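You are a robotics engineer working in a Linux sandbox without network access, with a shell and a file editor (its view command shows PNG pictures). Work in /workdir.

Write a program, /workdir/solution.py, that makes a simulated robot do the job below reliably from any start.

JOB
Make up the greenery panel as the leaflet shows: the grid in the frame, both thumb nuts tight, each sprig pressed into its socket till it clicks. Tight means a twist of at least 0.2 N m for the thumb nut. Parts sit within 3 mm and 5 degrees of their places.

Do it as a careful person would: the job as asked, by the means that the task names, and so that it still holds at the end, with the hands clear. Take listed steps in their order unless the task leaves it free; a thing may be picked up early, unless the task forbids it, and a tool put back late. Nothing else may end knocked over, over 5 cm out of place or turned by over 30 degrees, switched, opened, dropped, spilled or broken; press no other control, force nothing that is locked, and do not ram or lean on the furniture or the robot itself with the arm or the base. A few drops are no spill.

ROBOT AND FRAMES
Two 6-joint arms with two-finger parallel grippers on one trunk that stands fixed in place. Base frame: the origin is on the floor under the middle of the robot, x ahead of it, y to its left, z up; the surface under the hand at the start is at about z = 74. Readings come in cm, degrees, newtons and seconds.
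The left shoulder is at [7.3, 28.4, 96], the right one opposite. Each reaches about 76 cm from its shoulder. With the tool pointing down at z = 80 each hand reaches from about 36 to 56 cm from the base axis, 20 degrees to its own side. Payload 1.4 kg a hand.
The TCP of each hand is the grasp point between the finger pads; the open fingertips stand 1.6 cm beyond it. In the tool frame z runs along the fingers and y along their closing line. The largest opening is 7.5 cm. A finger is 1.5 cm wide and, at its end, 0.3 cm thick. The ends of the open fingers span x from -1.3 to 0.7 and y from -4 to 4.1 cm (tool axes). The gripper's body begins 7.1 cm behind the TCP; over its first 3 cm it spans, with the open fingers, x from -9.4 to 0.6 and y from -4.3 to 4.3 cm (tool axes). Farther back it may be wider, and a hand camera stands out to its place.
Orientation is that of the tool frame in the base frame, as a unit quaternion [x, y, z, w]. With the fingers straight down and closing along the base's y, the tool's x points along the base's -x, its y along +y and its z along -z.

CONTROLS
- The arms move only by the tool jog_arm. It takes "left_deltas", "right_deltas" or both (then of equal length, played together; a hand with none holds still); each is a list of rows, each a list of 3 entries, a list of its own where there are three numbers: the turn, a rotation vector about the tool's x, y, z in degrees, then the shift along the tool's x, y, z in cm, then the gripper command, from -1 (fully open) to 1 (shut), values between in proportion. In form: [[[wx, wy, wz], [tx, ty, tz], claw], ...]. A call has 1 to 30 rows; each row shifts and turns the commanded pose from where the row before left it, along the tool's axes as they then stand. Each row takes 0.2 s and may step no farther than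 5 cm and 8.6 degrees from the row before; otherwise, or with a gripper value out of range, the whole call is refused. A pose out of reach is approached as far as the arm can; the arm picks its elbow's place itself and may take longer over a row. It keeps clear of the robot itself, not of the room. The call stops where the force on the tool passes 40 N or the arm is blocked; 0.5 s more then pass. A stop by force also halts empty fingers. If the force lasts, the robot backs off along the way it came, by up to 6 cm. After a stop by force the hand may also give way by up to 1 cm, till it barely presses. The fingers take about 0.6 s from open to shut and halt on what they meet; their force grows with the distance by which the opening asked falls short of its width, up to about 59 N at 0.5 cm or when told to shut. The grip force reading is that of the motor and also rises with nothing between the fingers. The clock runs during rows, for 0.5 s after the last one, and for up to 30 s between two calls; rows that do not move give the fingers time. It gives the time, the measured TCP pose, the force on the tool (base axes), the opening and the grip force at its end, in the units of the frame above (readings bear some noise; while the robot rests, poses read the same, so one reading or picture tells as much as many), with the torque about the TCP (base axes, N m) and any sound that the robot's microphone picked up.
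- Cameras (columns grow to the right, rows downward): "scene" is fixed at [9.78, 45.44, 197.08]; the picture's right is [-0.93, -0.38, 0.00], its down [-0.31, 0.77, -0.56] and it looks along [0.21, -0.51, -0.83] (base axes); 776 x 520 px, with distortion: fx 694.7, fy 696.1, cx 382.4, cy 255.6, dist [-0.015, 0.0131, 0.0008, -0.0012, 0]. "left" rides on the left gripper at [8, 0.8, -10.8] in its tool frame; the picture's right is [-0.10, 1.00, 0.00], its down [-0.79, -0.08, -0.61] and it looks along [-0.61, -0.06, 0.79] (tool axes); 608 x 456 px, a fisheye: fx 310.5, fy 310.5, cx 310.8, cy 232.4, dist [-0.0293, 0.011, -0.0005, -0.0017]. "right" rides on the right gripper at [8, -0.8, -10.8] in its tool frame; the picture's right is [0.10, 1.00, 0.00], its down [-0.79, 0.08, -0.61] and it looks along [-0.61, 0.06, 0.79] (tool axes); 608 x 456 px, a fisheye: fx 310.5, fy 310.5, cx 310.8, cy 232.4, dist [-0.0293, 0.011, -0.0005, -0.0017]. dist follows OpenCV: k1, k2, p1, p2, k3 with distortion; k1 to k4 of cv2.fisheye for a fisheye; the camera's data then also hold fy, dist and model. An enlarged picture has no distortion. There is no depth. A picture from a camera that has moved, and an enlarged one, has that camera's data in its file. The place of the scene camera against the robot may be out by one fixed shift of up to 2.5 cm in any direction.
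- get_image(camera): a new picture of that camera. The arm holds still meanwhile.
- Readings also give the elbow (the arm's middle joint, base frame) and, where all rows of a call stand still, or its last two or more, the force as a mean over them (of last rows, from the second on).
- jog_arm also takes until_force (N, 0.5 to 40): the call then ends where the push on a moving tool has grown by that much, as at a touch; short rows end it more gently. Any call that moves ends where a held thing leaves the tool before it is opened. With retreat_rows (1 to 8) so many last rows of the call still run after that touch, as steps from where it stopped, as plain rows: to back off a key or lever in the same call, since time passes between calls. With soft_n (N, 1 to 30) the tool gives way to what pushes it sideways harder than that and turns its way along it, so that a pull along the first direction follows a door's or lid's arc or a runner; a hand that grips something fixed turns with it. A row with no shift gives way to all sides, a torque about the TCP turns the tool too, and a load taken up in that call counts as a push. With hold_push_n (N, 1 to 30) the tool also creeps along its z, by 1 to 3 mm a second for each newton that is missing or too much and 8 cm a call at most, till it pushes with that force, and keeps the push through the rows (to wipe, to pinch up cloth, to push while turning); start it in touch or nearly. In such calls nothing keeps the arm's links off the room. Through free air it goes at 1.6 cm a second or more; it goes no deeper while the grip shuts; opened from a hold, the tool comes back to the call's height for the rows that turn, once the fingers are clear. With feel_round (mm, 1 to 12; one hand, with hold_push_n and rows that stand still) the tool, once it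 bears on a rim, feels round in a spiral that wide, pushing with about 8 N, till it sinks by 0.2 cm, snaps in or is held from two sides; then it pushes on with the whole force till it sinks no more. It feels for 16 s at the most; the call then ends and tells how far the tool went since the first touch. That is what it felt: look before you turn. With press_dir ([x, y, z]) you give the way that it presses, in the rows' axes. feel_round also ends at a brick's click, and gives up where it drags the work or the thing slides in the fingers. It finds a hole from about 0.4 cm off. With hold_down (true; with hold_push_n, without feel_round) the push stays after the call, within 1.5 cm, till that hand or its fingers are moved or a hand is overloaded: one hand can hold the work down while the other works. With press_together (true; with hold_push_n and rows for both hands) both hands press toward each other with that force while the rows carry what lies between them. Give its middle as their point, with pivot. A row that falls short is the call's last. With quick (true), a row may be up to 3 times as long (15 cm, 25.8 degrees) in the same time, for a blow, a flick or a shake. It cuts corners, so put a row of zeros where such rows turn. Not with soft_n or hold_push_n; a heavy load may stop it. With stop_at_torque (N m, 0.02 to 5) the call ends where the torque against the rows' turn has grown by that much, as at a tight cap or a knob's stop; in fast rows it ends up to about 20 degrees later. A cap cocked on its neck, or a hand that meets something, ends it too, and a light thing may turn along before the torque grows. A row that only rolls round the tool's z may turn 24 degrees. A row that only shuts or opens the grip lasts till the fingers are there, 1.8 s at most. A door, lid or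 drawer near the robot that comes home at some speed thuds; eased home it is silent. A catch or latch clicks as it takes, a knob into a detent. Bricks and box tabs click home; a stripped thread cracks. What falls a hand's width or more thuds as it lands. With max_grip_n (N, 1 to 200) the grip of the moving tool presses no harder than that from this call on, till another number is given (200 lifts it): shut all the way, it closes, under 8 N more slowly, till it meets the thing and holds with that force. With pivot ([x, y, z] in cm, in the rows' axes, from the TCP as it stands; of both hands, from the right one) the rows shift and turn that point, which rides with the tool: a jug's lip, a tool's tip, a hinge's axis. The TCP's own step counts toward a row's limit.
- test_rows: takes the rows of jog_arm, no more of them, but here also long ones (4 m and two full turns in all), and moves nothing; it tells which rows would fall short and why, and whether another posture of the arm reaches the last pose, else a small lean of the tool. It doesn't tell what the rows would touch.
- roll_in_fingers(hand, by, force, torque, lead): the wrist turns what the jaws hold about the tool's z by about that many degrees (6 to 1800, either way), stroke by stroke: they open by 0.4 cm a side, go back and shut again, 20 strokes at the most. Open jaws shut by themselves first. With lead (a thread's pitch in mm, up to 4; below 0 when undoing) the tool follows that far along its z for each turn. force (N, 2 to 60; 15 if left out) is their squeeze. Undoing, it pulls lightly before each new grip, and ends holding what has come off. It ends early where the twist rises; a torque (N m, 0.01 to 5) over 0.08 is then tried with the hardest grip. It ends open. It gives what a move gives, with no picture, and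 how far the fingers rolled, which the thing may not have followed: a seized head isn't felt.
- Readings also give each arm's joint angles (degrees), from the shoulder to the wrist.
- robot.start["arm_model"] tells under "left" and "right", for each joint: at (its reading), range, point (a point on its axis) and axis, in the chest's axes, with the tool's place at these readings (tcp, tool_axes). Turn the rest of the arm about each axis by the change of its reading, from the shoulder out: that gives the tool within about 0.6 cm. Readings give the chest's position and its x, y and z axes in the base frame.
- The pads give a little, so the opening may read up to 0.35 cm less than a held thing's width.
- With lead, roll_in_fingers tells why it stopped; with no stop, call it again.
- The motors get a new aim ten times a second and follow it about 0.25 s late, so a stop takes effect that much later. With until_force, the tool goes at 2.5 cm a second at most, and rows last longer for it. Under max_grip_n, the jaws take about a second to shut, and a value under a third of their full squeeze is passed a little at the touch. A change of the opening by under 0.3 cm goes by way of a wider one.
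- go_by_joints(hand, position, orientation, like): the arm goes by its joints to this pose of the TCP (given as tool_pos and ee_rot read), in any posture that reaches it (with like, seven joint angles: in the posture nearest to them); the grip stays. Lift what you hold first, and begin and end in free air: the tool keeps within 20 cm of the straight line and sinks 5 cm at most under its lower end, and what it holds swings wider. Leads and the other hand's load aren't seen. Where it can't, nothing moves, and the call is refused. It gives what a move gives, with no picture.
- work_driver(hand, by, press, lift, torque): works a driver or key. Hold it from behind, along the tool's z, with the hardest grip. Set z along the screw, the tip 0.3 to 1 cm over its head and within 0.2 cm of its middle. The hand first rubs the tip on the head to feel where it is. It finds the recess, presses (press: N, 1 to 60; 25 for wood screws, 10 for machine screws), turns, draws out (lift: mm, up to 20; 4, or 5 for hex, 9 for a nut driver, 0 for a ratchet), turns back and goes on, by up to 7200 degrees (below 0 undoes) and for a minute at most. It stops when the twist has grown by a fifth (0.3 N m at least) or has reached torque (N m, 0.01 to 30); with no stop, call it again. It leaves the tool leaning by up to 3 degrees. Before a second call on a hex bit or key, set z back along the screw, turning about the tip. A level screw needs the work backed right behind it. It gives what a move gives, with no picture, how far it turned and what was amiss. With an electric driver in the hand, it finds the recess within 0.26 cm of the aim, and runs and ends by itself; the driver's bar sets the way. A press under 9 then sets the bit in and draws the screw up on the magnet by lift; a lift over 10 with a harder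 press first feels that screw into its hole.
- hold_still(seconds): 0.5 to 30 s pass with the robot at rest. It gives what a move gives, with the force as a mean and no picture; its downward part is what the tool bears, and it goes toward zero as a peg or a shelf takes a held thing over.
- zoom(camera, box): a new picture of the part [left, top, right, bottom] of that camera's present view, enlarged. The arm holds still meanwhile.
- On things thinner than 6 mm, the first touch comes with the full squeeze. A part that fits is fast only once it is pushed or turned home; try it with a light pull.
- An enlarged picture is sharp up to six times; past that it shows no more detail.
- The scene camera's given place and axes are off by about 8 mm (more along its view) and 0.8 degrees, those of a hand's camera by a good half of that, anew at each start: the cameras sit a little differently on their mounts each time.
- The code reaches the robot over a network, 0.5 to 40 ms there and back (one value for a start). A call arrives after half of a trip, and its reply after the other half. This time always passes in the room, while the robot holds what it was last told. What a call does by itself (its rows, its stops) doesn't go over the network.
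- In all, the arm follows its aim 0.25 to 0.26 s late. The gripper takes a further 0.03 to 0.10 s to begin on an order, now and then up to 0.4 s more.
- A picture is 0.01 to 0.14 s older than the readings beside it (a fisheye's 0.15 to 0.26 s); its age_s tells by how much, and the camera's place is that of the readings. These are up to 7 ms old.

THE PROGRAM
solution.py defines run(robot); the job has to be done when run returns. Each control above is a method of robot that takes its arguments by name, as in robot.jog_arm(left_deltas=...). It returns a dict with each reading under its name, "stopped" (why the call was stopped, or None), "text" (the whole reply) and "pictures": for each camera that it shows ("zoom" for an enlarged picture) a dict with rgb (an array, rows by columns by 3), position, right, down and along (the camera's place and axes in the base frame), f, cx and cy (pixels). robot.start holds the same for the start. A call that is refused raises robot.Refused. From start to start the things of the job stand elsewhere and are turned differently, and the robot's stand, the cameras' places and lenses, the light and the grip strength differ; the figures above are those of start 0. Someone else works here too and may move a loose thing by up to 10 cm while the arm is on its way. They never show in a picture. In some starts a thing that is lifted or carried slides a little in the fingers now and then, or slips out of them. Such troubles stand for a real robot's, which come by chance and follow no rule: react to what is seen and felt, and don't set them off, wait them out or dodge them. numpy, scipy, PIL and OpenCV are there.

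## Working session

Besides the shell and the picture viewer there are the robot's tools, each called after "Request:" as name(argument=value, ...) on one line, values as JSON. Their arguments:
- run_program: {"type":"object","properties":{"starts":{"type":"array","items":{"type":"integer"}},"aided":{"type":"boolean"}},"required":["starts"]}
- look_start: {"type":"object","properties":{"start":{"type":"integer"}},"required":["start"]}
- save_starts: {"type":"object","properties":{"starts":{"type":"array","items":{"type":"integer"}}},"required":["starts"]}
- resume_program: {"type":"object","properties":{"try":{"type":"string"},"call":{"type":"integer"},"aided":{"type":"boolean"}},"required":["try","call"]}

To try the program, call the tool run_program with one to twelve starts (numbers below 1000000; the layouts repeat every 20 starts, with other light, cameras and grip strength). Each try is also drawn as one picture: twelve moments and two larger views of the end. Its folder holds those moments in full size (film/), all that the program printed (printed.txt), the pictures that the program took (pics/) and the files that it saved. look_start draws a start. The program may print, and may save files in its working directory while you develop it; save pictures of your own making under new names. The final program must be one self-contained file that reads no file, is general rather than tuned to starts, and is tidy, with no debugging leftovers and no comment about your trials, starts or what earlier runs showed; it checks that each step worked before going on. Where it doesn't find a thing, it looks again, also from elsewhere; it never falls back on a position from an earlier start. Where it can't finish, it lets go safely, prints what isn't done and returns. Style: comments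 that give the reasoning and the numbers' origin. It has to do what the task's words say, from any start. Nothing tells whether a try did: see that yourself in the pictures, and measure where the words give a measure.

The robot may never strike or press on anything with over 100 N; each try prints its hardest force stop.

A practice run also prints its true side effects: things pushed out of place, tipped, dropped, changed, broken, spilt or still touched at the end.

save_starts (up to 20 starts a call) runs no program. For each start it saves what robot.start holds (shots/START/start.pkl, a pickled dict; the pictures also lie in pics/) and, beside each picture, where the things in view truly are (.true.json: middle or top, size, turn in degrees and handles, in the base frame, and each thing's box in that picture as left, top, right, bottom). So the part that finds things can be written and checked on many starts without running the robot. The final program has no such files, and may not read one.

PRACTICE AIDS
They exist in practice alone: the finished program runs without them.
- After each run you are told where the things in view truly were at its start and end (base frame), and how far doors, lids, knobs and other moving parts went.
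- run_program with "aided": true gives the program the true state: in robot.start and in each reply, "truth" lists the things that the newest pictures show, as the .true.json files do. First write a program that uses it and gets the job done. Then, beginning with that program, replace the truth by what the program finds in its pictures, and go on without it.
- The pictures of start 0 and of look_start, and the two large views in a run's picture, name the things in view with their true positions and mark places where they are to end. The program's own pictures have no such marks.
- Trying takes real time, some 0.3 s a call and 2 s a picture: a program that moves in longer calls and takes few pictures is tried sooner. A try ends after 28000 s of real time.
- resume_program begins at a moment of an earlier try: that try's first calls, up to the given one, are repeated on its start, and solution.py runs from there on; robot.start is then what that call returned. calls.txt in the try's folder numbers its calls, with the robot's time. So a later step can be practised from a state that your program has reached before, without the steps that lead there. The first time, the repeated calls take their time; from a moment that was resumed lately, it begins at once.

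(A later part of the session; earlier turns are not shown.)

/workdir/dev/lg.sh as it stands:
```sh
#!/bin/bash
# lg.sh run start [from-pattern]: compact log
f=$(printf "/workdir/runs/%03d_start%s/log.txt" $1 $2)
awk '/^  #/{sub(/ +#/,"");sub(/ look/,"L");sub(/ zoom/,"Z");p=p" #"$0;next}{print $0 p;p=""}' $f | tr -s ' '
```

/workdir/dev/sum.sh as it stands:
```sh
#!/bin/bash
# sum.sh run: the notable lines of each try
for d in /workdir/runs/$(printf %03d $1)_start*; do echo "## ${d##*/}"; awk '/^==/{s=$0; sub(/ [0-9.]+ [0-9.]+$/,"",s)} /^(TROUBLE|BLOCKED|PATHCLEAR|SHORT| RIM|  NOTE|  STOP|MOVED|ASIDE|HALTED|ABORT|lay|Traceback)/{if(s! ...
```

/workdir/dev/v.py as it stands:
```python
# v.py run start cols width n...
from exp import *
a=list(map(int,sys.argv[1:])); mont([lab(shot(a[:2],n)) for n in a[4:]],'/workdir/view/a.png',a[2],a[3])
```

```bash
cd /workdir; cat src/90_job.py; cat dev/hooks.py
```

```text
# ---------------------------------------------------------------------------
# The job
# ---------------------------------------------------------------------------

PINCH = np.array([0.0, 0.0, 1.0])      # the middle of the fingertips' flat ends, in the tool frame
GRID_MANNER = Manner(PINCH, 3.0, 4.0, (0,), range(0, 50, 10), 0)
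GRID_POINTS = lattice(np.linspace(-12.7, 12.7, 9), np.linspace(-8, 8, 6), [0])
TIGHT = 0.38                           # N m: the 0.2 asked, and what friction may add to the reading


def pinch(heading, lean, foot):
    """Poses in which the fingertips hold an upright round thing and end level with its point foot."""
    R = hand_axes(heading, lean)
    drop = np.maximum(0.7 * sind(lean), -0.45 * sind(lean)) + 0.6 * cosd(lean)
    return pose(R, foot + np.multiply.outer(drop, UP) - R @ PINCH)


class Job(Handler):
    def __init__(self, robot):
        super().__init__(robot)
        self.studied, self.nuts = set(), {}
        self.layer = None          # the arm that is calibrated on the frame and lays the grid

    def steps(self):
        """The leaflet's steps in their order."""
        yield "finding the parts", self.survey
        yield "the grid in the frame", self.seat_grid
        for number in range(NUT.count):
            yield f"{NUT.name} {number + 1}", partial(self.fasten, number)
        for kind in PLANTING:
            for number in range(kind.count):
                yield f"{kind.name} {number + 1}", partial(self.plant, kind)

    def do(self):
        steps = list(self.steps())
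        while steps and self.attempt(*steps[0], 6):
            del steps[0]
            checkpoint(self, len(steps))
        if self.busy:
            self.attempt("drawing back", partial(self.rest, self.busy), 3)
        print("Not done: " + ", ".join(name for name, _ in steps) if steps else "The panel is made up.")

    def attempt(self, name, step, times):
        for _ in range(times):
            try:
                log('==', name, self.arms[0].reply['time_s'], self.arms[1].reply['time_s'])
                step()
                return True
            except (Trouble, self.robot.Refused) as trouble:
                print(f"{name}: {trouble}")
                log('TROUBLE', trouble)
                self.let_go()
        return False

    def let_go(self):
        """Empty the hand safely after a step has gone wrong."""
        arm = self.busy
        for _ in range(2):
            with suppress(Trouble, self.robot.Refused):
                if self.held:
                    self.check_grip()
                    self.lay_down()
        if arm and arm.claw == 1:
            with suppress(Trouble):
                if arm.gap > 0.5:      # there is no better place for it than right below
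                    arm.lower(raised(arm.T, TABLE + 2 - arm.T[2, 3]), 6)
            thing = self.held
            self.release(arm, manner(thing.kind) if thing else GRID_MANNER._replace(opening=max(arm.gap + 1.2, 3)))
            if thing:
                thing.centre[2], thing.axis = TABLE + thing.kind.height, UP

    # -- The grid -----------------------------------------------------------

    def plan_grid(self, grid):
        """The arm, its pose on one of the grid's sockets, and the grid's pose in the frame."""
        index, heading, lean = lattice(range(len(SOCKETS)), HEADINGS, GRID_MANNER.leans).T
        sockets = SOCKETS[index.astype(int)]
        poses = pinch(heading, lean, np.column_stack([sockets, np.full(len(index), BAR + 0.2)]))
        # Best is a grip at the middle, where the grid hangs level, with an eye to either side of the camera.
        awkward = lean / 15 + norm(sockets) / 2 + np.abs(cosd(heading))
        plans = []
        for arm, turn in itertools.product(self.arms, (0, 180)):
            seat = flat_pose(0, 0, turn, FRAME_FLOOR)
            cost = awkward + sum(self.cost(arm, T @ poses, GRID_MANNER.opening) for T in (grid, self.frame.T @ seat))
            plans.append((cost.min() + 2 * (arm is not self.layer), arm, poses[cost.argmin()], seat))
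        cost, *plan = min(plans, key=lambda plan: plan[0])
        if np.isinf(cost):
            raise Trouble("the grid is out of reach")
        return plan

    def locate_grid(self, arm, near):
        """The grid's pose, looked for near a pose and then everywhere."""
        arm.set_gap(FULL_GAP)
        for look in (lambda: self.views(arm, near[:3, 3], 27, 2), self.look_round):
            for pic in look():
                guesses = [near] + [match_from_above(pic, Grid, TABLE + z) for z in (0, FRAME_RIM)]
                fits = [fit for fit in (fit_panel(pic, Grid, guess) for guess in guesses) if fit]
                if fits:
                    return max(fits, key=lambda fit: fit.count).T
        raise Trouble("the grid is nowhere to be seen")

    def is_seated(self, grid):
        """Both eyes are round their studs and down on the back board; on a stud's top one is 1.8 cm higher."""
        eyes = np.abs(apply(inv(self.frame.T) @ grid, [[STUD_X, 0, 0], [-STUD_X, 0, 0]]))
        log('eyes', eyes.ravel())
        return bool(np.all(np.abs(eyes - [STUD_X, 0, FRAME_FLOOR]) < [0.7, 0.7, 0.45]))

    def seat_grid(self):
        for _ in range(4):
            self.loose_grid = self.locate_grid(self.layer or self.plan_grid(self.loose_grid)[0], self.loose_grid)
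            if self.is_seated(self.loose_grid):
                self.grid = Panel(Grid, self.loose_grid, TABLE + FRAME_FLOOR)
                return
            arm, grip, seat = self.plan_grid(self.loose_grid)
            if arm is not self.layer:
                self.calibrate(arm, self.frame, 27, (-15, 0, 15, 30, 45))
                self.layer = arm
            if self.take_grid(arm, grip):
                self.lay_grid(arm, inv(grip), seat)
        raise Trouble("the grid does not go down over the studs")

    def take_grid(self, arm, grip):
        arm.set_gap(GRID_MANNER.opening)
        self.travel(arm, raised(self.loose_grid @ grip, 5))
        for height in (1.8, 0):
            fit = fit_panel(arm.look(), Grid, self.loose_grid)
            if not fit:
                return False
            self.loose_grid = fit.T
            arm.settle(raised(fit.T @ grip, height))
        arm.shut(200)
        if arm.gap < SOCKET_RADIUS:
            raise Trouble("the fingers missed the grid")
        arm.move_by(3 * UP, 0.7)
        arm.pause()
        return True

    def lay_grid(self, arm, in_hand, seat):
        """Carry the held grid to the frame and lower its eyes over the studs."""

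        def held(pics):
            fit = fit_near(pics, Grid, arm.T @ in_hand, (4, 4), 0.5, 0.5, (1.0, 0.6, 0.35, 0.2, 0.12))
            log('held', fit.count, fit.support, fit.x)
            if arm.gap < SOCKET_RADIUS or fit.support < 0.35:
                raise Trouble("the grid slipped in the fingers")
            return inv(arm.T) @ fit.T

        in_hand, frame = held([arm.look()]), self.frame.T
        try:
            self.draw_out(arm, apply(arm.T @ in_hand, GRID_POINTS))
            self.travel(arm, raised(frame @ seat @ inv(in_hand), 3.2), apply(in_hand, GRID_POINTS))
            for attempt in range(8):
                zooms = [arm.zoom(apply(frame, [x, 0, STUD_TOP]), 3) for x in (STUD_X, -STUD_X)]
                in_hand = held([arm.look(), *zooms])
                # Two lines of sight fix the studs' place; their direction is known from the whole frame.
                fit = fit_near(zooms, Studs, self.frame.T, (0, 0.1), 0.3, 0, (0.7, 0.4, 0.2, 0.1))
                log('studs', fit.count, fit.support, fit.x)
                if fit.support > 0.3:
                    frame = fit.T
                home = frame @ seat @ inv(in_hand)
                arm.settle(raised(home, STUD_TOP - FRAME_FLOOR + 0.3), 0.06, 0.25)
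                log('settled', rotvec((arm.T @ inv(home))[:3, :3]), (arm.T - home)[:3, 3])
                # Every other look only brings the eyes close over the studs.
                if attempt % 2 and arm.feel_down(raised(home, -0.2)) < 0.6:
                    break
        finally:
            self.loose_grid = arm.T @ in_hand
        log('left', (arm.T - home)[:3, 3], arm.value('wrist_force'), arm.reply['stopped'])
        self.release(arm, GRID_MANNER)

    def draw_out(self, arm, points):
        """Bring the held grid out from under the robot's base plate, by the shortest way that leaves it room."""
        if self.room.top(points).max() >= PLATE_TOP:
            ways = lattice(range(-14, 15), range(-14, 15), [0])
            moved = points + ways[:, None]
            clash = np.maximum(self.skyline(moved, 0.5) - moved[..., 2], 0).max(1).reshape(29, 29)
            arm.move_by(ways[np.argmin(5 * ndimage.maximum_filter(clash, 3).ravel() + norm(ways))])

    def study(self, arm):
        """Calibrate an arm on the seated grid before it first works there."""
        if arm not in self.studied:
            self.calibrate(arm, self.grid, 24, (0, 15, 30))
            self.studied.add(arm)

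    def on_grid(self, arm, zoom, point):
        """Where a point of the seated grid lies, as the hand's camera sees it now."""
        fit = fit_near([arm.look(), zoom], Grid, self.grid.T, (0.15, 0.3), 0.2, 0.06, (0.5, 0.3, 0.2, 0.12))
        log(' grid', fit.count, fit.support, fit.x)
        return apply(fit.T, point)

    # -- The nuts -----------------------------------------------------------

    def fasten(self, number):
        """Most parts lie to the right, so the stud farther from there gets the first choice of nuts."""
        x = sorted((STUD_X, -STUD_X), key=lambda x: -norm(apply(self.grid.T, [x, 0, 0]) - shoulder("right")))[number]
        if x not in self.nuts:
            self.nuts[x] = self.set_nut(x)
        self.tighten(x)
        # The frame has a little play between its stops, and turning the nut may have moved it.
        self.grid, self.studied = Panel(Grid, self.grid.T, self.grid.z), set()

    def set_nut(self, x):
        """Put a nut on a stud, where it sinks by 0.38 cm before its thread begins."""
        top = [x, 0, STUD_TOP - FRAME_FLOOR]
        self.fetch(NUT, apply(self.grid.T, top))
        arm, nut = self.busy, self.held
        stud = self.mate(apply(self.grid.T, top), lambda zoom, _: self.on_grid(arm, zoom, top), 0.24)
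        self.release(arm, NUT_MANNER._replace(hover=0))
        nut.fitted, nut.axis, nut.centre = True, UP, stud + (EYE_TOP + NUT.height - top[2]) * UP
        return nut

    def stroke(self, arm, nut):
        """The hand poses of the longest clockwise stroke round a nut.

        At a lean of 12 degrees the wrist stays nearly over the nut; more lean reaches farther.
        """
        offset, strokes = nut.centre - shoulder(arm.hand), [(-np.inf, [])]
        headings = atan2d(offset[1], offset[0]) + np.arange(104, -105, -8)
        for lean in (12, 0, 20, 28, 36):
            poses = pinch(headings, np.full(len(headings), lean), nut.centre - 0.4 * UP)
            runs, count = ndimage.label(self.cost(arm, raised(poses, 1), NUT_MANNER.opening, nut) < 2.5)
            strokes += [(np.sum(runs == run) - abs(lean - 12) / 4, poses[runs == run]) for run in range(1, count + 1)]
        return max(strokes, key=lambda stroke: stroke[0])[1]

    def tighten(self, x):
        """Run the nut down stroke by stroke (6.3 turns), then twist it tight in small steps."""
        nut = self.nuts[x]
        arm = max(self.arms, key=lambda arm: len(self.stroke(arm, nut)) * (1.5 if arm is self.busy else 1))
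        self.study(arm)
        stroke = self.stroke(arm, nut)
        if len(stroke) < 6:
            raise Trouble("there is no room to turn the nut")
        log('stroke', len(stroke), stroke[0][:3, 2])

        def grip_afresh(force):
            arm.set_gap(NUT_MANNER.opening)
            arm.follow(stroke[norm((stroke - arm.T)[:, :3, 1]).argmin()::-1], 4.5, 8.5)
            arm.settle(stroke[0], 0.2)
            arm.shut(force)
            if arm.gap < NUT.radius:
                self.nuts.pop(x).fitted = False
                raise Trouble("the nut is not on its stud")

        if norm(arm.T[:3, 3] - nut.centre) > 2.5:
            self.travel(arm, raised(stroke[0], 2.5))
        turned = 0
        while turned < 4500:
            grip_afresh(30)
            # The hand sinks by 0.1 cm in a stroke, so the nut is pressed lightly into its thread.
            arm.follow(shift(np.linspace(ZERO, -0.1 * UP, len(stroke) - 1)) @ stroke[1:], 4.5, 8.5, stop_at_torque=0.25)
            turned += 8 * (len(stroke) - 1)
            log(' turned', turned, arm.value('wrist_force'), arm.value('moment')[2], arm.gap, bool(arm.reply['stopped']))
            if arm.reply["stopped"] or turned > 2600:
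                grip_afresh(200)
                if self.twist(arm, nut):
                    break
        else:
            raise Trouble("the nut does not get tight")
        self.release(arm, NUT_MANNER)
        zoom = arm.zoom(nut.centre, 4)
        seat = shift(self.on_grid(arm, zoom, [x, 0, EYE_TOP + NUT.height]))
        fit = fit_near([zoom], Nut, seat, (1, 0), 0.01, 0.5, (0.6, 0.3, 0.2))
        log('nut', fit.support, fit.x)
        if fit.support < 0.35 or fit.x[5] > 0.45:      # at the start of its thread it is 0.63 cm higher
            raise Trouble("the nut is not down on the grid")

    @staticmethod
    def twist(arm, nut):
        """Turn by 2 degrees at a time; True once the nut has twice in a row stood up to TIGHT."""
        step = pose(about(2, -2), nut.centre) @ shift(-nut.centre)
        torques = [0]
        for _ in range(18):
            arm.move(step @ arm.T)
            torques.append(arm.value("moment")[2])
            if min(torques[-2:]) > TIGHT:
                break
        log('twist', torques)
        return min(torques[-2:]) > TIGHT

    # -- The sprigs ---------------------------------------------------------

    def plant(self, kind):
        """Fit a sprig into the farthest free socket for its kind, so that none is later in the hand's way."""
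        tops = [np.array([*xy, SOCKET_TOP]) for xy in PLANTING[kind]]
        free = [top for top in tops if not any(thing.fitted and norm((thing.centre - apply(self.grid.T, top))[:2]) < 2
                                               for thing in self.things)]
        top = max(free, key=lambda top: norm(apply(self.grid.T, top) - shoulder("right")))
        self.fetch(kind, apply(self.grid.T, top))
        arm, sprig = self.busy, self.held

        def find_socket(zoom, near):
            fit = fit_near([zoom], Socket, shift(near), (0, 0), 0.25, 0.04, (0.5, 0.3, 0.15, 0.1))
            log(' socket', fit.count, fit.support, fit.x[3:])
            return fit.T[:3, 3] if fit.support > 0.35 else near

        arm.heard = ""
        socket = self.mate(apply(self.grid.T, top), find_socket, 0.5)
        home = self.upright(arm.T[:3, :3], [*apply(arm.T @ self.in_hand, Stem.TIP)[:2], socket[2] - STEM_LENGTH])
        if "snap" not in arm.heard:
            arm.ease_down(raised(home, -0.6), 18)     # it clicks at about 7 N, more if the stem rubs
        log(' press', (arm.T - home)[:3, 3], rotvec((inv(home) @ arm.T)[:3, :3]), int(lean_of(home)), arm.value('wrist_force'), arm.heard)
        if "snap" not in arm.heard:
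            arm.move_by(2.5 * UP, 0.5)
            raise Trouble(f"the {kind.name} does not click")
        sprig.fitted = True
        self.release(arm, SPRIG_MANNER._replace(opening=5.2))


def run(robot):
    Job(robot).do()


# ---- development hooks (never part of the final file)
import pickle as _pickle
np.set_printoptions(precision=2, suppress=True, linewidth=190)
def log(*a):
    with open('log.txt', 'a') as f: print(*[round(float(x), 2) if isinstance(x, (float, np.floating)) else x for x in a], file=f)
class _P(_pickle.Pickler):
    def persistent_id(s, o):
        if isinstance(o, Picture):
            for k in ('smooth', 'colours', 'clear'): o.__dict__.pop(k, None)
            o.masks = {}
        if isinstance(o, type) and globals().get(o.__name__) is o and o.__module__ == __name__: return 'class ' + o.__name__
        if isinstance(o, Room) and not s.room: return 'room'
        return 'robot' if o is s.robot and o is not None else None
def dump(o, f, robot=None, room=False):
    with open(f, 'wb') as fh: p = _P(fh); p.robot = robot; p.room = room; p.dump(o)
def undump(f, robot=None):
    import os
    u = _pickle.Unpickler(open(f, 'rb'))
    u.persistent_load = lambda i: robot if i == 'robot' else undump(os.path.dirname(f) + '/room.pkl') if i == 'room' else globals()[i[6:]]
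    return u.load()
_count = [0]; _last = [0]; STEP_CALLS = 260
class Abort(BaseException): pass
class Counting:
    def __init__(s, r): s._r = r; s.start = r.start; s.Refused = r.Refused
    def __getattr__(s, n):
        f = getattr(s._r, n)
        def g(**k):
            _count[0] += 1
            if _count[0] - _last[0] > STEP_CALLS: log('ABORT'); raise Abort
            r = f(**k)
            if r.get('stopped') and 'as was asked' not in r['stopped'] and 'amount asked' not in r['stopped']: log('  STOP', _count[0], r['stopped'][:150])
            for l in r['text'].splitlines():
                if l.startswith('heard') and 'snap' not in l or 'out of reach' in l: log('  NOTE', _count[0], l[:220])
            return r
        return g
def checkpoint(job, left):
    import os
    if not os.path.exists('room.pkl'): dump(job.room, 'room.pkl', room=True)
    _last[0] = _count[0]
    dump((job, left, _count[0]), f'cp{left}.pkl', job.robot); log('checkpoint', left, 'call', _count[0])
def _wrap(name):
    f = getattr(Arm, name)
    def g(arm, *a):
        import os, copy
        p = f(arm, *a); os.makedirs('p', exist_ok=True)
        q = copy.copy(p); q.rgb = cv2.imencode('.jpg', p.rgb[:, :, ::-1], [1, 97, cv2.IMWRITE_JPEG_SAMPLING_FACTOR, cv2.IMWRITE_JPEG_SAMPLING_FACTOR_444])[1]; q.arm = copy.copy(arm); q.arm.lens = q.arm.reply = None
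        J = _job[0]
        dump((q, a, J.in_hand, J.held, J.things, J.grid, J.frame), f'p/{_count[0]}.pkl', arm.robot); log(f'  #{_count[0]}', name)
        return p
    setattr(Arm, name, g)
_job = [None]
_wrap('look'); _wrap('zoom')
RESUME = None
def run(robot):
    robot = Counting(robot)
    if RESUME:
        job, left, _count[0] = undump(RESUME, robot)
        for arm in job.arms: arm.read(robot.start)
        every = Job.steps
        Job.steps = lambda s: list(every(s))[-left:][:LIMIT]
    else:
        job = Job(robot); every = Job.steps
        Job.steps = lambda s: [x for x in every(s) if not any(k in x[0] for k in SKIP)]
    _job[0] = job
    _last[0] = _count[0]
    try: job.do()
    except Abort: print('aborted')
    except Exception:
        import traceback; log(traceback.format_exc()); raise
LIMIT = None; SKIP = ()
def log_path(job, arm, path):
    c = job.clearance(arm, path, arm.gap).min()
    if c < 0.8: log('PATHCLEAR', _count[0], c)
def log_heads(pics):
    for kind in (NUT, *PLANTING): log('heads', kind.name, np.array([s for s, _ in find_heads(pics, kind)[:kind.count + 2]]))
def only(table):
    import os
    s = int(os.getcwd().split('start')[-1]) % 20
    def plant_at(job, kind, xy):
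        if not hasattr(job, 'picked'): job.picked = {}
        t = job.picked.setdefault(xy, min((t for t in job.things if t.kind == kind and not t.fitted), key=lambda t: norm(t.centre[:2] - xy)))
        old = Job.plan
        Job.plan = lambda j, thing, *a: old(j, thing, *a) if thing is t or thing.kind != kind else Plan(np.inf, None, thing, None)
        try: job.plant(kind)
        finally: Job.plan = old
    def steps(job):
        yield "finding the parts", job.survey
        yield "the grid in the frame", job.seat_grid
        for kind, *xy in table[s]: yield kind.name, partial(plant_at, job, kind, tuple(xy))
    Job.steps = steps
FALLEN = {0: [(YELLOW, 28, -68), (PURPLE, 41, -46)], 3: [(PURPLE, 38, -47)], 7: [(YELLOW, 71, -33)], 8: [(WHITE, 33, -31)], 10: [(YELLOW, 51, -26)],
          11: [(BOXWOOD, 39, -46)], 14: [(PURPLE, 52, -27), (YELLOW, 74, -34)], 16: [(WHITE, 36, -19)], 19: [(YELLOW, 40, -2), (WHITE, 74, 13), (BOXWOOD, 73, -2)], 9: [(YELLOW, 25, -28)]}
```

```bash
cd /workdir; dev/sum.sh 34; dev/lg.sh 34 45 | sed -n '/== thumb nut 1/,/== thumb nut 2/p' | cut -c1-200
```

```text
## 034_start45
== thumb nut 1: RIM <TROUBLE the nut is not down on the grid>
## 034_start46
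== yellow sprig 1: RIM RIM
== yellow sprig 2: < NOTE 418 heard: thud> MOVED lay MOVED HALTED lay
== boxwood sprig 4: <TROUBLE the boxwood sprig does not click> lay
## 034_start47
== thumb nut 1: RIM
== yellow sprig 4: lay
== purple sprig 2: RIM RIM RIM
== boxwood sprig 3: RIM RIM RIM
## 034_start49
== thumb nut 2: RIM
== yellow sprig 1: RIM
## 034_start50
== thumb nut 1: MOVED RIM
== yellow sprig 4: RIM RIM RIM RIM RIM <TROUBLE the yellow sprig does not go into place> lay
## 034_start51
== thumb nut 2: RIM RIM
== yellow sprig 1: RIM
== purple sprig 2: RIM
== boxwood sprig 2: lay
## 034_start52
== purple sprig 2: RIM RIM
== boxwood sprig 4: RIM <TROUBLE the boxwood sprig does not click> lay <SHORT [30.57 -2.54 77.49] [30.33 -2.24 77.53] [ 53.05 38.18 100.19 39.43 82.81 -62.01] [ 53.53 37.01 104.38 37.16 88.01 -66.>
## 034_start53
== thumb nut 1: RIM RIM
== thumb nut 1 20.1 127.8
study 0.65 [ 0.24 0.03 -0.33 -0.17 -0.07 -0.01] #103L
study 0.65 [-0.1 0.18 0. -0.01 -0.05 -0.02] #106L
study 0.64 [ 0.2 -0.18 0.03 0.04 0.09 -0.02] #110L
study 0.67 [-0.21 0.02 0.43 0.23 0.03 0.07] #113L
located thumb nut [ 25.95 -12.82 75.53] [0. 0. 1.] 0.94 #116L #117Z #120L #121Z
plan 0.0 right [ 0.21 -0. 0.98]
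take 1.0 [-0.02 0.01 -0.06] #125Z
take 0.9 [-0.04 0.05 -0.07] #127Z
gap 2.39 [ 0.11 -0.06 0.82]
 inhand 36 0.86 [0.01 1.34 0. 0. 0.01 0.01] #131Z
 inhand 39 0.93 [ 0. 1.07 0. -0.01 0. -0.01] #134Z
 grid 214 0.59 [ 0.03 -0.01 0.07 -0.05 0.07 -0.03] #135L
 sunk [-0.05 0.05 -0.05] [0.3, 1.4, 9.2]
 inhand 37 0.86 [ 0. -0.13 0. 0. 0. 0. ] #148Z
 grid 207 0.59 [ 0. 0.01 0.17 -0.07 0.08 -0.1 ] #149L
 RIM [-0.01 0.05 0.02] [ 0.05 0.1 -0.05]
 sunk [-0.01 -0.02 -0.51] [-2.1, -2.3, 6.9]
stroke 27 [-0.16 0.14 -0.98]
 turned 208 [0.2, -0.3, 0.5] 0.06 2.27 False
 turned 416 [-3.9, -2.2, 1.7] 0.08 2.42 False
 turned 624 [-0.7, -1.5, 0.7] 0.02 2.26 False
 turned 832 [-4.1, -2.5, -0.1] 0.1 2.41 False
 turned 1040 [3.3, 2.7, 2.1] 0.06 2.26 False
 turned 1248 [-0.9, -0.2, -0.7] 0.07 2.42 False
 turned 1456 [-3.7, -2.4, -0.1] 0.05 2.27 False
 turned 1664 [-0.9, 0.1, 0.2] 0.05 2.41 False
 turned 1872 [1.3, 0.5, -0.6] 0.06 2.26 False
 turned 2080 [1.8, 2.3, 2.7] 0.03 2.41 False
 turned 2288 [1.1, 0.3, 0.2] -0.04 2.27 True
twist [0, -0.03, -0.12, 0.01, 0.13, 0.18, 0.3, 0.34, 0.33, 0.34, 0.46, 0.5]
 grid 144 0.4 [ 0.04 0.03 0. -0.03 0.07 0.02] #233Z #234L
nut 0.33 [ 0. 0.03 0. -0. -0. 0.4 ]
TROUBLE the nut is not down on the grid
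== thumb nut 1 20.1 371.5
stroke 27 [-0.16 0.14 -0.98]
 turned 208 [-3.8, -1.8, -2.4] -0.03 2.27 True
twist [0, 0.18, 0.33, 0.36, 0.31, 0.32, 0.21, 0.14, 0.1, 0.16, 0.2, 0.31, 0.48, 0.47]
 grid 174 0.51 [ 0.06 -0.02 -0.27 -0.09 0.04 0.09] #259Z #260L
nut 0.89 [ 0.01 0.08 0. -0. -0. 0.14]
checkpoint 12 call 260
== thumb nut 2 20.1 393.6
```

```bash
cd /workdir; cat src/80_cell.py; cat src/70_world.py
```

```text
# ---------------------------------------------------------------------------
# The work cell: looking round, choosing grips and travelling
# ---------------------------------------------------------------------------

# Where the hands look from: azimuth, radius, height, heading and lean, for the right arm; the
# left one mirrors them. The far ones pass over the leaflets. The last is the place of rest.
LOOKOUTS = [(50, 22, 96, -20, 0), (45, 36, 104, 25, 25), (20, 36, 104, -30, 20), (0, 22, 96, 25, 0),
            (-15, 37, 104, 20, 28), (-40, 34, 104, -10, 15), (-35, 22, 96, -15, 0)]
HEADINGS = np.arange(-180.0, 180.0, 10.0)


class Cell:
    def __init__(self, robot):
        self.robot = robot
        self.arms = [Arm(robot, hand) for hand in SIDE]
        self.calibration = Calibration(self.arms)
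        self.frame = self.grid = self.loose_grid = self.room = self.busy = None
        self.things, self.blocked, self.tours = [], [], 0

    # -- Looking round ------------------------------------------------------

    def lookout(self, arm, azimuth, radius, z, heading, lean):
        return arm.station(SIDE[arm.hand] * azimuth, radius, z, SIDE[arm.hand] * heading, lean)

    def tour(self, arm):
        """A picture from each lookout. The hand is turned a little differently on each tour."""
        pics, self.tours = [], self.tours + 1
        for azimuth, radius, z, heading, lean in LOOKOUTS:
            goal = self.lookout(arm, azimuth, radius, z, heading + 20 * sind(50 * max(self.tours - 2, 0)), lean)
            arm.follow(arm.reachable(arm.sweep(arm.T, goal)), 4.5, 8.5)
            arm.pause()
            pics.append(arm.look())
        return pics

    def survey(self):
        """Look over the table, calibrate cameras and arms, and note where everything stands."""
        pics, self.calibration = [], Calibration(self.arms)
        for arm in sorted(self.arms, key=lambda arm: abs(arm.T[1, 3])):     # the one in the middle makes way
            own = self.tour(arm)
            arm.errors.mount_at_tips = find_mount(arm.hand, own)
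            pics += own
        self.grid, self.frame = (self.find_panel(pics, shape) for shape in (Grid, Frame))
        self.calibration.solve()
        self.calibration = Calibration(self.arms)      # once more, now that the cameras are known better
        for panel, pic in itertools.product((self.grid, self.frame), pics):
            self.sight(pic, panel)
        self.calibration.solve()
        self.things = [Thing(kind, place) for kind in (NUT, *PLANTING)
                       for score, place in find_heads(pics, kind)[:kind.count] if score > LIKELY]
        log_heads(pics)
        self.room, self.loose_grid = Room(pics, self.things, self.frame.T), self.grid.T

    def find_panel(self, pics, shape):
        fits = [(pic, fit_panel(pic, shape, match_from_above(pic, shape, TABLE))) for pic in pics]
        fits = [(pic, fit) for pic, fit in fits if fit]
        if not fits:
            raise Trouble(f"the {shape.__name__.lower()} is nowhere to be seen")
        panel = Panel(shape, max((fit for _, fit in fits), key=lambda fit: fit.count * fit.support).T, TABLE)
        for pic, fit in fits:
            if norm(fit.T[:3, 3] - panel.T[:3, 3]) < 6:
                self.sight(pic, panel, fit.T @ flat_pose(0, 0, 180 * (fit.T[:3, 0] @ panel.T[:3, 0] < 0), 0))
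        return panel

    def sight(self, pic, panel, guess=None):
        guess = panel.T if guess is None else guess
        fit = fit_panel(pic, panel.shape, guess, (0.8, 0.5, 0.3, 0.2)) or fit_panel(pic, panel.shape, guess)
        if fit:
            self.calibration.add(pic, panel, fit)
        return fit

    def calibrate(self, arm, panel, distance, leans):
        arm.set_gap(FULL_GAP)
        for pic in self.views(arm, panel.T[:3, 3], distance, 4, leans):
            fit = self.sight(pic, panel)
            log('study', fit and fit.support, fit and fit.x)
            if fit:
                self.calibration.solve()

    def views(self, arm, target, distance, count, leans=(-15, 0, 15, 30, 45)):
        """Pictures of a point from count sides, as different as the arm can manage."""
        R = hand_axes(*lattice(HEADINGS, leans).T)
        for away in distance * np.array([1, 1.25, 1.5]):     # from farther off, a far point has more sides in reach
            # The fingers hide the picture's lower half, so the point is put 18 degrees above its middle.
            poses = pose(R, target - R @ apply(arm.errors.mount(), away * np.array([0, -sind(18), cosd(18)])))
            cost = self.cost(arm, raised(poses, -2), FULL_GAP) + 5 * self.hidden(arm, poses, target)
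            poses = poses[cost < min(cost.min() + 1, 10)]
            if len(poses) >= 6:
                break
        novelty = -norm((poses - arm.T)[:, :3, :3]).sum(1)
        for taken in range(count if len(poses) else 0):
            T = poses[novelty.argmax()]
            novelty = np.minimum(norm((poses - T)[:, :3, :3]) @ [1, 0, 2], novelty if taken else np.inf)
            self.travel(arm, T)
            yield arm.look()

    def hidden(self, arm, poses, target):
        """For each pose, whether something stands between the hand's camera and the target."""
        line = np.linspace(poses[..., :3, :] @ arm.errors.mount()[:, 3], target, 20)[:-3]
        hidden = self.room.distance(line) < 0.3
        for thing in self.things:
            if norm(thing.centre - target) > 1:
                hidden |= norm(line - thing.centre) < thing.kind.radius + 0.8
        return hidden.any(0)

    def look_round(self):
        """New pictures of the whole table from both arms."""
        pics = []
        for arm in self.arms:
            arm.set_gap(FULL_GAP)
            self.travel(arm, self.lookout(arm, *LOOKOUTS[0]))
            pics += self.tour(arm)
        return pics

    # -- Choosing poses and travelling --------------------------------------

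    def clearance(self, arm, poses, gap, ignore=None):
        """The least distance between the hand and anything else, for each pose."""
        points, room = hand_points(arm.hand, gap)
        points = apply(poses, points)
        distance = np.minimum(self.room.distance(points), points[..., 2] - TABLE + 0.4)
        for thing in self.things:
            for centre, radius in thing.balls() if thing is not ignore else ():
                offset = points - centre
                offset[..., 2] = np.maximum(offset[..., 2], 0)     # the hand comes and goes from above
                distance = np.minimum(distance, norm(offset) - radius)
        return (distance - room).min(-1)

    def cost(self, arm, poses, gap, ignore=None):
        """0 for a pose that is easy to reach and well clear of all things; about 10 where it would touch."""
        margin = arm.margin(poses)
        cost, able = np.full(margin.shape, np.inf), margin > 0
        if able.any():
            lack = np.maximum(1.0 - self.clearance(arm, poses[able], gap, ignore), 0)
            cost[able] = 10 * lack ** 2 + 4 * np.maximum(1 - margin[able] / 15, 0) ** 2
        for T in self.blocked:     # something unseen stood in the way of these poses
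            cost += 10 * np.maximum(1 - norm(norm((poses - T) * [1, 1, 1, 0.1])), 0)
        return cost

    def travel(self, arm, goal, load=None):
        """Go to the goal, with the other arm out of the way; load holds points of what is carried."""
        if self.busy not in (None, arm):
            self.rest(self.busy)
        self.busy = arm
        for _ in range(2):         # an arm that only fell short may get there from a little farther in
            stopped = arm.follow(self.route(arm, goal, load), 4.0)["stopped"] or arm.pause()["stopped"]
            if not stopped and arm.is_at(goal):
                return
            log('SHORT', goal[:3, 3], arm.T[:3, 3], arm.q, inverse(arm.hand, goal))
            arm.shy()
            if stopped:
                break
        self.blocked.append(goal)
        raise Trouble(f"the {arm.hand} hand did not get to its place")

    def route(self, arm, goal, load):
        """Poses that lead up, 1.5 cm or more over all that stands on the way, and down to the goal."""
        start = arm.T
        path = np.concatenate([[start], arm.sweep(start, goal), [goal]])
        points, room = hand_points(arm.hand, arm.gap)
        for spread in (5, 1, 1, 1, 1):     # keeping within reach moves the hand over other things
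            at = apply(path, points)
            lift = (np.maximum(self.skyline(at, room) - at[..., 2], -0.5 - self.room.distance(at)) + room).max(1)
            if load is not None:
                at = apply(path, load)
                lift = np.maximum(lift, (self.skyline(at, 0.5) - at[..., 2]).max(1))
            path[:, 2, 3] = np.maximum(path[:, 2, 3], ndimage.maximum_filter1d(path[:, 2, 3] + lift + 1.5, spread))
            path = arm.reachable(path)
        rise, fall = (raised(T, min(3.0, above_it[2, 3] - T[2, 3])) for T, above_it in ((start, path[0]), (goal, path[-1])))
        log_path(self, arm, path)
        return [rise, *path, fall, goal]

    def skyline(self, points, room):
        """The height of whatever stands near each point."""
        tops = self.room.top(points)
        for thing in self.things:
            for centre, radius in thing.balls():
                tops = np.maximum(tops, (norm(points[..., :2] - centre[:2]) < radius + room + 2) * (centre[2] + radius))
        return np.maximum(tops, TABLE + STUD_TOP)

    def rest(self, arm):
        self.travel(arm, self.lookout(arm, *LOOKOUTS[-1]))
        self.busy = None


# ---------------------------------------------------------------------------
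# Finding the loose parts, and what stands in the hands' way
# ---------------------------------------------------------------------------

WORK_LOW, WORK_HIGH = (10, -85), (85, 70)      # corners of the part of the table that is searched
LIKELY, CERTAIN = 0.55, 0.75                   # values of head_scores


class Thing:
    """A nut or a sprig. centre is the middle of its head; axis points from its foot to there."""

    def __init__(self, kind, centre):
        self.kind, self.centre, self.axis = kind, np.asarray(centre, float), UP
        self.fitted = False

    @property
    def T(self):
        return pose(swing(UP, self.axis), self.centre)

    def balls(self):
        """Middles and radii of balls that hold it: the head, and the foot unless that is under it."""
        foot = [(self.centre - (self.kind.height - 0.7) * self.axis, 0.8)] if self.axis[2] < 0.9 else []
        return [(self.centre, self.kind.radius)] + foot


def circle(count, radius):
    angles = np.arange(count) * 360 / count
    return radius * np.column_stack([cosd(angles), sind(angles)])


def head_scores(pics, kind, points):
    """How well a head of this kind at each point agrees with the pictures (1 at best).

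    A head is a disc of its colour and size with no more of that colour round it. A corner of
    something large in the same colour reaches about 0.6.
    """
    total, weights = np.zeros(len(points)), np.zeros(len(points))
    disc = np.vstack([circle(4, 0.35), circle(12, 0.75)]) * (kind.radius - 0.1)
    halo = circle(14, kind.radius + 0.7)
    for pic in pics:
        T = pic.T
        uv, distance = pic.project(points), norm(points - T[:3, 3])
        steepness = (T[2, 3] - points[:, 2]) / distance
        k = np.flatnonzero(pic.sees(uv) & (steepness > 0.35))
        inner, outer = (uv[k, None] + ring * (pic.focal[0] / distance[k, None, None]) for ring in (disc, halo))
        own = pic.mask(kind.colour)
        # A green stem or another sprig in front of the head tells nothing either way.
        known = 1 - np.max([pic.mask(name) for name in ("yellow", "boxwood") if name != kind.colour], 0)
        filled = sample(own, inner).mean(1) / np.maximum(sample(known, inner).mean(1), 0.5)
        weight = sample(pic.clear, outer).mean(1) ** 4 * steepness[k] ** 2
        total[k] += weight * (np.minimum(filled, 1) - sample(own, outer).mean(1))
        weights[k] += weight
    return total / (weights + 0.02)


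def find_heads(pics, kind, low=WORK_LOW, high=WORK_HIGH):
    """(score, place) of everything that looks like a head of this kind, the best first."""
    xs, ys = (np.arange(a, b, 0.5) for a, b in zip(low, high))
    points = lattice(xs, ys, [TABLE + kind.height - dz for dz in ([0.1] if kind == NUT else [0, 1.3])])
    scores = head_scores(pics, kind, points).reshape(len(xs), len(ys), -1)
    peaks = np.flatnonzero((scores == ndimage.maximum_filter(scores, 11)) & (scores > 0.4))
    return sorted(zip(scores.flat[peaks], points[peaks]), key=lambda found: -found[0])


DIRECTIONS = np.concatenate([np.insert(circle(int(90 * sind(tilt)) + 1, sind(tilt)), 2, cosd(tilt), 1)
                             for tilt in range(0, 181, 4)])


def stem_scores(pics, kind, centre):
    """How well a sprig's axis in each of DIRECTIONS agrees with the pictures.

    Each picture gives up to 0.5 where it shows the stem, down to -0.5 where it shows none,
    and 0 where the stem would be hidden.
    """
    total, along = np.zeros(len(DIRECTIONS)), np.linspace(0.15, STEM_LENGTH - 0.15, 5)[:, None] - SPRIG_HEIGHT
    spine = centre + along * DIRECTIONS[:, None]
    for pic in pics:
        eye = pic.T[:3, 3] - centre
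        across = np.cross(DIRECTIONS, eye)[:, None]
        green = [sample(pic.mask("stem"), pic.project(spine + d * unit(across))) for d in (-0.6, -0.12, 0.12, 0.6)]
        beyond = sample(pic.mask("stem"), pic.project(centre - (SPRIG_HEIGHT + 0.45) * DIRECTIONS[:, None]))
        own_eye = np.stack([norm(across), 0 * norm(across), DIRECTIONS[:, None] @ eye], -1)
        shown = Stem(kind).shows(along * UP, own_eye) & pic.sees(pic.project(spine))
        end_on = unit(own_eye)[..., 2] > cosd(40)     # then the collar lies behind it, as green as itself
        apart = np.where(end_on, 0.5, 1 - (green[0] + green[3] + beyond) / 2)
        total += np.mean(shown * np.minimum((green[1] + green[2]) / 2 - 0.5, apart / 2), 1)
    return total


def fit_stem(pics, kind, centre, scores):
    """The best of the fits that start from the most likely of DIRECTIONS, 12 degrees apart."""
    fits, untried = [], scores.copy()
    for _ in range(8):
        axis = DIRECTIONS[untried.argmax()]
        untried[DIRECTIONS @ axis > cosd(12)] = -np.inf
        fits.append(fit_near(pics, Stem(kind), pose(swing(UP, axis), centre), (8, 0), 0.12, 0.12, (0.5, 0.3, 0.2, 0.12)))
    return max(fits, key=lambda fit: fit.count * fit.support + 30 * scores[DIRECTIONS @ fit.T[:3, 2] > cosd(7)].max())


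class Room:
    """A height map of all that must not be touched, apart from the nuts and sprigs.

    A place is free where some picture shows the table behind it; above 2 cm, wood counts
    as free too, as the frame and the sprig holder are no higher. Other work is taken to be
    5.5 cm high. Pale things beyond the frame are leaflets on stands that slope at 60 degrees.
    """
    ORIGIN, CELL = np.array([-10.0, -95.0, TABLE]), 0.5
    SHAPE = (220, 350, 60)

    def __init__(self, pics, things, frame):
        cells = self.ORIGIN + self.CELL * lattice(range(self.SHAPE[0]), range(self.SHAPE[1]), [0])
        cells = cells.reshape(*self.SHAPE[:2], 3)
        height, solid, unseen = np.zeros(self.SHAPE[:2]), True, False
        for level, top in ((0.7, 2.0), (2.3, 3.8), (3.8, 5.5)):
            free, seen, pale = np.zeros((3,) + self.SHAPE[:2])
            for pic in pics:
                uv = pic.project(cells + level * UP)
                sees = sample(self.bare(pic, things), uv) > 0.99
                ground = pic.mask("table") + (level > FRAME_RIM) * pic.mask("wood")
                free += sees * (sample(cv2.morphologyEx(ground, cv2.MORPH_CLOSE, np.ones((5, 5))), uv) > 0.7)
                pale += sees * sample(pic.mask("white"), uv)
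                seen += sees
            solid &= ndimage.binary_opening((free <= 0.15 * seen) & (seen > 0), iterations=1)
            unseen |= seen == 0
            height[solid] = top
            if level < FRAME_RIM:
                table, paper = (ndimage.binary_opening(votes > 0.6 * seen, iterations=3) for votes in (free, pale))
        in_frame = apply(inv(frame), cells)
        away = frame[:3, 1] * np.sign(frame[:3, 1] @ frame[:3, 3])
        depth = (cells - frame[:3, 3]) @ away
        height[depth < np.percentile(depth[table], 0.5) + 0.7] = 0      # the floor before the table's edge
        for end in np.round(10 * frame[1::-1, :2].T).astype(int):       # a wall goes on behind a sprig
            line = cv2.line(np.zeros((21, 21), np.uint8), (10 - end).tolist(), (10 + end).tolist(), 1)
            closed = ndimage.grey_closing(height, footprint=line)
            height = np.where(unseen & (closed > FRAME_RIM), closed, height)
        beyond = (height > 0) & (depth > FRAME_OUTER[1] + 4)
        stand = ndimage.binary_fill_holes(ndimage.binary_propagation(paper & beyond, mask=beyond)).astype(np.float32)
        slope = [sample(stand, self.index(cells - run * away)[..., 1::-1]) for run in np.arange(0, 16, self.CELL)]
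        height = np.where(stand, np.cumprod(slope, 0).sum(0) * self.CELL * np.tan(np.radians(60)), height)
        height[np.all(np.abs(in_frame[..., :2]) < np.add(FRAME_OUTER, 0.2), -1)] = FRAME_RIM
        height[np.all(np.abs(in_frame[..., :2]) < FRAME_INNER, -1)] = 0
        height[np.all((cells[..., :2] > PLATE_LOW) & (cells[..., :2] < PLATE_HIGH), -1)] = PLATE_TOP - TABLE
        self.height, self.cells = height, cells
        self.elbow_room = ndimage.distance_transform_edt(ndimage.binary_closing(table, iterations=3)
                                                         & (height == 0)) * self.CELL
        filled = np.arange(self.SHAPE[2]) * self.CELL <= height[..., None] - 0.01
        self.distances = ((ndimage.distance_transform_edt(~filled) - ndimage.distance_transform_edt(filled))
                          * self.CELL - self.CELL / 2).astype(np.float32)
        self.skyline = (TABLE + ndimage.maximum_filter(height, 7)).astype(np.float32)

    @staticmethod
    def bare(pic, things):
        """Where the picture shows neither the hand nor one of the things."""
        bare = pic.clear.copy()
        for thing in things:
            radius = (thing.kind.radius + 0.9) * pic.focal[0] / norm(thing.centre - pic.T[:3, 3])
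            cv2.circle(bare, tuple(pic.project(thing.centre).astype(int).tolist()), int(radius) + 2, 0, -1)
        return bare

    def index(self, points):
        return (points - self.ORIGIN) / self.CELL

    def distance(self, points):
        return ndimage.map_coordinates(self.distances, np.moveaxis(self.index(points), -1, 0), order=1, mode="nearest")

    def top(self, points):
        """The greatest height within 1.5 cm of each point."""
        return sample(self.skyline, self.index(points)[..., 1::-1])


def hand_points(hand, gap):
    """Points on the hand's surface in the tool frame, and the room to be left round each."""
    rows = []
    for side in (1, -1):
        corners = finger_corners(side, gap)
        for a, b, count in ((0, 8, 9), (2, 4, 7), (4, 6, 4), (2, 8, 6)):
            rows += [(*p, 0.0) for face in (0, 1) for p in np.linspace(corners[a + face], corners[b + face], count)]
    rows += [(*p, 0.8) for p in lattice(np.linspace(-11.2, 0.6, 5), np.linspace(-4.6, 4.6, 4), [-6.6, -10.2])]
    rows += [(*p, 5.0) for p in lattice([-4.4], [0], [-16, -20, -24])]                   # the wrist's motors
    rows += [(x, -0.8 * SIDE[hand], -12.8, r) for x, r in ((3, 1.0), (6, 1.0), (9, 2.4))]   # the camera on its rod
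    return np.array(rows)[:, :3], np.array(rows)[:, 3]
```

```bash
cd /workdir/dev; python3 v.py 34 45 4 400 233 234 259 260; cat t5.py; python3 t5.py | tail -40; grep -h '^nut ' ../runs/034_*/log.txt ../runs/029_*/log.txt
```

```text
from exp import *
sol.log=lambda *a:None
for run in all_runs(19):
    L=logs(run).splitlines(); z=None; first=None
    for i,l in enumerate(L):
        k=re.match(r'  #(\d+) zoom',l)
        if k: z=int(k[1])
        if l.startswith('=='): nut='nut' in l; tot=np.zeros(3); n=0
        if l.startswith(' RIM') and nut:
            a,b=[vec(s) for s in re.findall(r'\[(.*?)\]',l)][:2] if l.count('[')>1 else (0,0); tot=tot+b-a; n+=1
        if l.startswith(' sunk') and nut:
            v=re.findall(r'\[(.*?)\]',l); off,F=vec(v[0]),vec(v[1].replace(',',' '))
            if off[2]>-0.24: continue
            p=shot(run,z); T=p.arm.T; h=unit((T[:3,3]-p.T[:3,3])*[1,1,0]); s=np.cross(UP,h)
            print(run,p.arm.hand,int(lean_of(T)),n,'corr %.2f off %.2f F %.1f | side off %.2f F %.1f'%(-tot@h,off@h,F@h,off@s,F@s),'z',off[2],p.H[:3,3])
(19, 24) right 12 0 corr 0.00 off -0.02 F 1.1 | side off 0.03 F -0.4 z -0.48 [-0.04  0.01  0.78]
(19, 25) right 12 0 corr 0.00 off -0.06 F -3.1 | side off -0.07 F -2.4 z -0.48 [0.03 0.   0.73]
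(24, 39) left 12 1 corr -0.09 off -0.04 F -4.1 | side off 0.06 F -1.2 z -0.52 [0.08 0.01 0.82]
(24, 39) right 37 1 corr -0.07 off -0.04 F -0.5 | side off -0.01 F 0.5 z -0.33 [0.14 0.01 0.73]
(24, 48) right 13 1 corr -0.11 off -0.02 F 1.8 | side off 0.00 F -0.6 z -0.44 [-0.06  0.    0.76]
(24, 48) right 13 0 corr 0.00 off -0.04 F -2.8 | side off -0.05 F -1.6 z -0.52 [0.04 0.01 0.63]
(28, 34) left 12 0 corr 0.00 off -0.07 F -3.1 | side off -0.07 F -2.0 z -0.45 [ 0.06 -0.    0.83]
(28, 34) right 11 0 corr 0.00 off -0.09 F -4.0 | side off 0.06 F 1.4 z -0.47 [-0.04  0.01  0.76]
(28, 36) left 12 1 corr -0.10 off -0.00 F 1.5 | side off -0.03 F 1.5 z -0.42 [0.03 0.01 0.68]
(28, 36) right 12 0 corr 0.00 off -0.06 F 2.9 | side off 0.04 F -0.2 z -0.45 [0.05 0.01 0.76]
(28, 39) left 12 3 corr -0.22 off 0.06 F -1.6 | side off -0.00 F -0.2 z -0.43 [-0.08 -0.01  0.88]
(28, 39) right 24 0 corr 0.00 off -0.01 F 1.3 | side off -0.05 F -0.1 z -0.43 [ 0.2 -0.   0.9]
(29, 40) right 11 0 corr 0.00 off -0.06 F 0.2 | side off 0.03 F -1.0 z -0.38 [0.06 0.02 0.66]
(29, 40) right 11 0 corr 0.00 off 0.02 F 0.5 | side off -0.06 F 0.5 z -0.43 [-0.04  0.02  0.81]
(29, 41) right 13 0 corr 0.00 off -0.09 F -2.8 | side off -0.05 F 1.6 z -0.43 [0.03 0.01 0.84]
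(29, 41) right 25 0 corr 0.00 off -0.02 F -2.2 | side off 0.01 F -1.0 z -0.46 [-0.03  0.01  0.52]
(29, 42) right 13 3 corr -0.22 off -0.03 F -2.4 | side off 0.01 F 0.6 z -0.52 [0.03 0.03 0.94]
(29, 42) right 12 1 corr -0.13 off 0.03 F 1.8 | side off 0.04 F -0.9 z -0.41 [0.04 0.02 0.8 ]
(29, 43) right 11 0 corr 0.00 off -0.06 F -5.0 | side off 0.03 F 1.8 z -0.47 [0.01 0.01 0.89]
(29, 43) right 11 0 corr 0.00 off -0.09 F -3.0 | side off -0.05 F 0.1 z -0.51 [-0.04  0.01  0.74]
(29, 44) left 11 0 corr 0.00 off -0.08 F -5.0 | side off -0.01 F -0.2 z -0.38 [0.   0.02 0.89]
(29, 44) right 12 0 corr 0.00 off -0.03 F -2.3 | side off 0.05 F 1.3 z -0.44 [0.04 0.   0.77]
(29, 59) left 10 0 corr 0.00 off -0.04 F 0.3 | side off 0.04 F 3.2 z -0.38 [0.13 0.02 0.84]
(29, 59) right 25 1 corr -0.15 off 0.05 F 1.8 | side off 0.02 F 0.6 z -0.44 [-0.03 -0.01  0.62]
(34, 45) right 14 1 corr -0.08 off -0.02 F -3.1 | side off -0.01 F -0.3 z -0.51 [0.11 0.01 0.82]
(34, 45) right 13 0 corr 0.00 off -0.04 F -3.1 | side off 0.01 F -1.8 z -0.46 [0.1  0.01 0.78]
(34, 46) right 13 0 corr 0.00 off -0.07 F -4.3 | side off 0.05 F 0.9 z -0.5 [-0.04  0.01  0.81]
(34, 46) right 13 0 corr 0.00 off -0.06 F -2.3 | side off -0.01 F -0.6 z -0.44 [-0.03  0.01  0.82]
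(34, 47) left 26 1 corr -0.17 off -0.04 F -4.2 | side off -0.06 F -3.3 z -0.41 [0.11 0.02 0.71]
(34, 47) right 37 0 corr 0.00 off -0.07 F -0.6 | side off 0.01 F 0.3 z -0.4 [-0.22  0.01  0.52]
(34, 49) left 11 0 corr 0.00 off -0.06 F 0.8 | side off 0.04 F 0.4 z -0.51 [-0.    0.    0.66]
(34, 49) right 13 1 corr -0.10 off -0.07 F -2.9 | side off 0.03 F 1.6 z -0.49 [-0.05  0.01  0.76]
(34, 50) left 13 1 corr -0.06 off -0.08 F 2.6 | side off 0.02 F 0.8 z -0.47 [0.03 0.01 0.86]
(34, 50) right 13 0 corr 0.00 off -0.03 F -2.8 | side off 0.01 F 1.6 z -0.44 [0.06 0.   0.76]
(34, 51) right 13 0 corr 0.00 off -0.02 F -3.7 | side off 0.05 F 2.9 z -0.54 [ 0.32 -0.    0.77]
(34, 51) right 40 2 corr 0.04 off 0.04 F -6.1 | side off -0.13 F -0.9 z -0.41 [-0.31 -0.01  0.54]
(34, 52) right 12 0 corr 0.00 off -0.02 F -2.5 | side off 0.08 F 2.5 z -0.54 [0.04 0.02 0.76]
(34, 52) right 25 0 corr 0.00 off -0.04 F -3.3 | side off -0.06 F -0.9 z -0.42 [0.09 0.02 0.7 ]
(34, 53) right 14 2 corr -0.11 off -0.04 F -4.1 | side off 0.02 F 1.5 z -0.56 [0.01 0.01 0.79]
(34, 53) right 10 0 corr 0.00 off 0.01 F -2.4 | side off 0.02 F -1.4 z -0.42 [-0.04 -0.    0.77]
nut 0.33 [ 0.    0.03  0.   -0.   -0.    0.4 ]
nut 0.89 [ 0.01  0.08  0.   -0.   -0.    0.14]
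nut 0.8 [ 0.03  0.1   0.   -0.    0.    0.04]
nut 0.79 [ 0.01  0.05  0.   -0.   -0.    0.16]
nut 0.97 [ 0.04  0.08  0.   -0.    0.    0.13]
nut 0.9 [ 0.11  0.09  0.   -0.    0.   -0.03]
nut 1.0 [ 0.01  0.02  0.   -0.    0.    0.14]
nut 0.83 [-0.    0.04  0.   -0.    0.    0.07]
nut 0.71 [-0.02  0.11  0.   -0.   -0.    0.  ]
nut 0.97 [ 0.03  0.03  0.   -0.    0.    0.18]
nut 0.71 [-0.    0.08  0.   -0.   -0.    0.09]
nut 0.74 [ 0.    0.08  0.   -0.   -0.    0.1 ]
nut 0.88 [ 0.04  0.1   0.   -0.    0.   -0.  ]
nut 0.73 [-0.    0.1   0.   -0.   -0.   -0.02]
nut 0.91 [ 0.01  0.07  0.   -0.    0.   -0.05]
nut 0.94 [-0.01  0.04  0.   -0.   -0.    0.15]
nut 0.97 [ 0.01 -0.01  0.   -0.   -0.    0.06]
nut 0.95 [-0.03  0.1   0.   -0.   -0.    0.06]
nut 0.92 [ 0.04 -0.03  0.    0.   -0.    0.06]
nut 0.77 [ 0.06 -0.03  0.    0.    0.    0.18]
nut 0.91 [ 0.07 -0.08  0.    0.    0.    0.09]
nut 0.56 [-0.04  0.07  0.   -0.   -0.   -0.02]
nut 0.84 [ 0.    0.12  0.   -0.   -0.   -0.03]
nut 0.74 [ 0.04  0.08  0.   -0.   -0.    0.26]
nut 0.82 [ 0.07  0.08  0.   -0.    0.    0.18]
nut 0.86 [ 0.02 -0.08  0.    0.   -0.    0.06]
nut 0.8 [ 0.05  0.1   0.   -0.   -0.    0.13]
nut 0.95 [ 0.04 -0.01  0.   -0.    0.    0.1 ]
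nut 0.7 [ 0.09  0.03  0.   -0.    0.    0.12]
```

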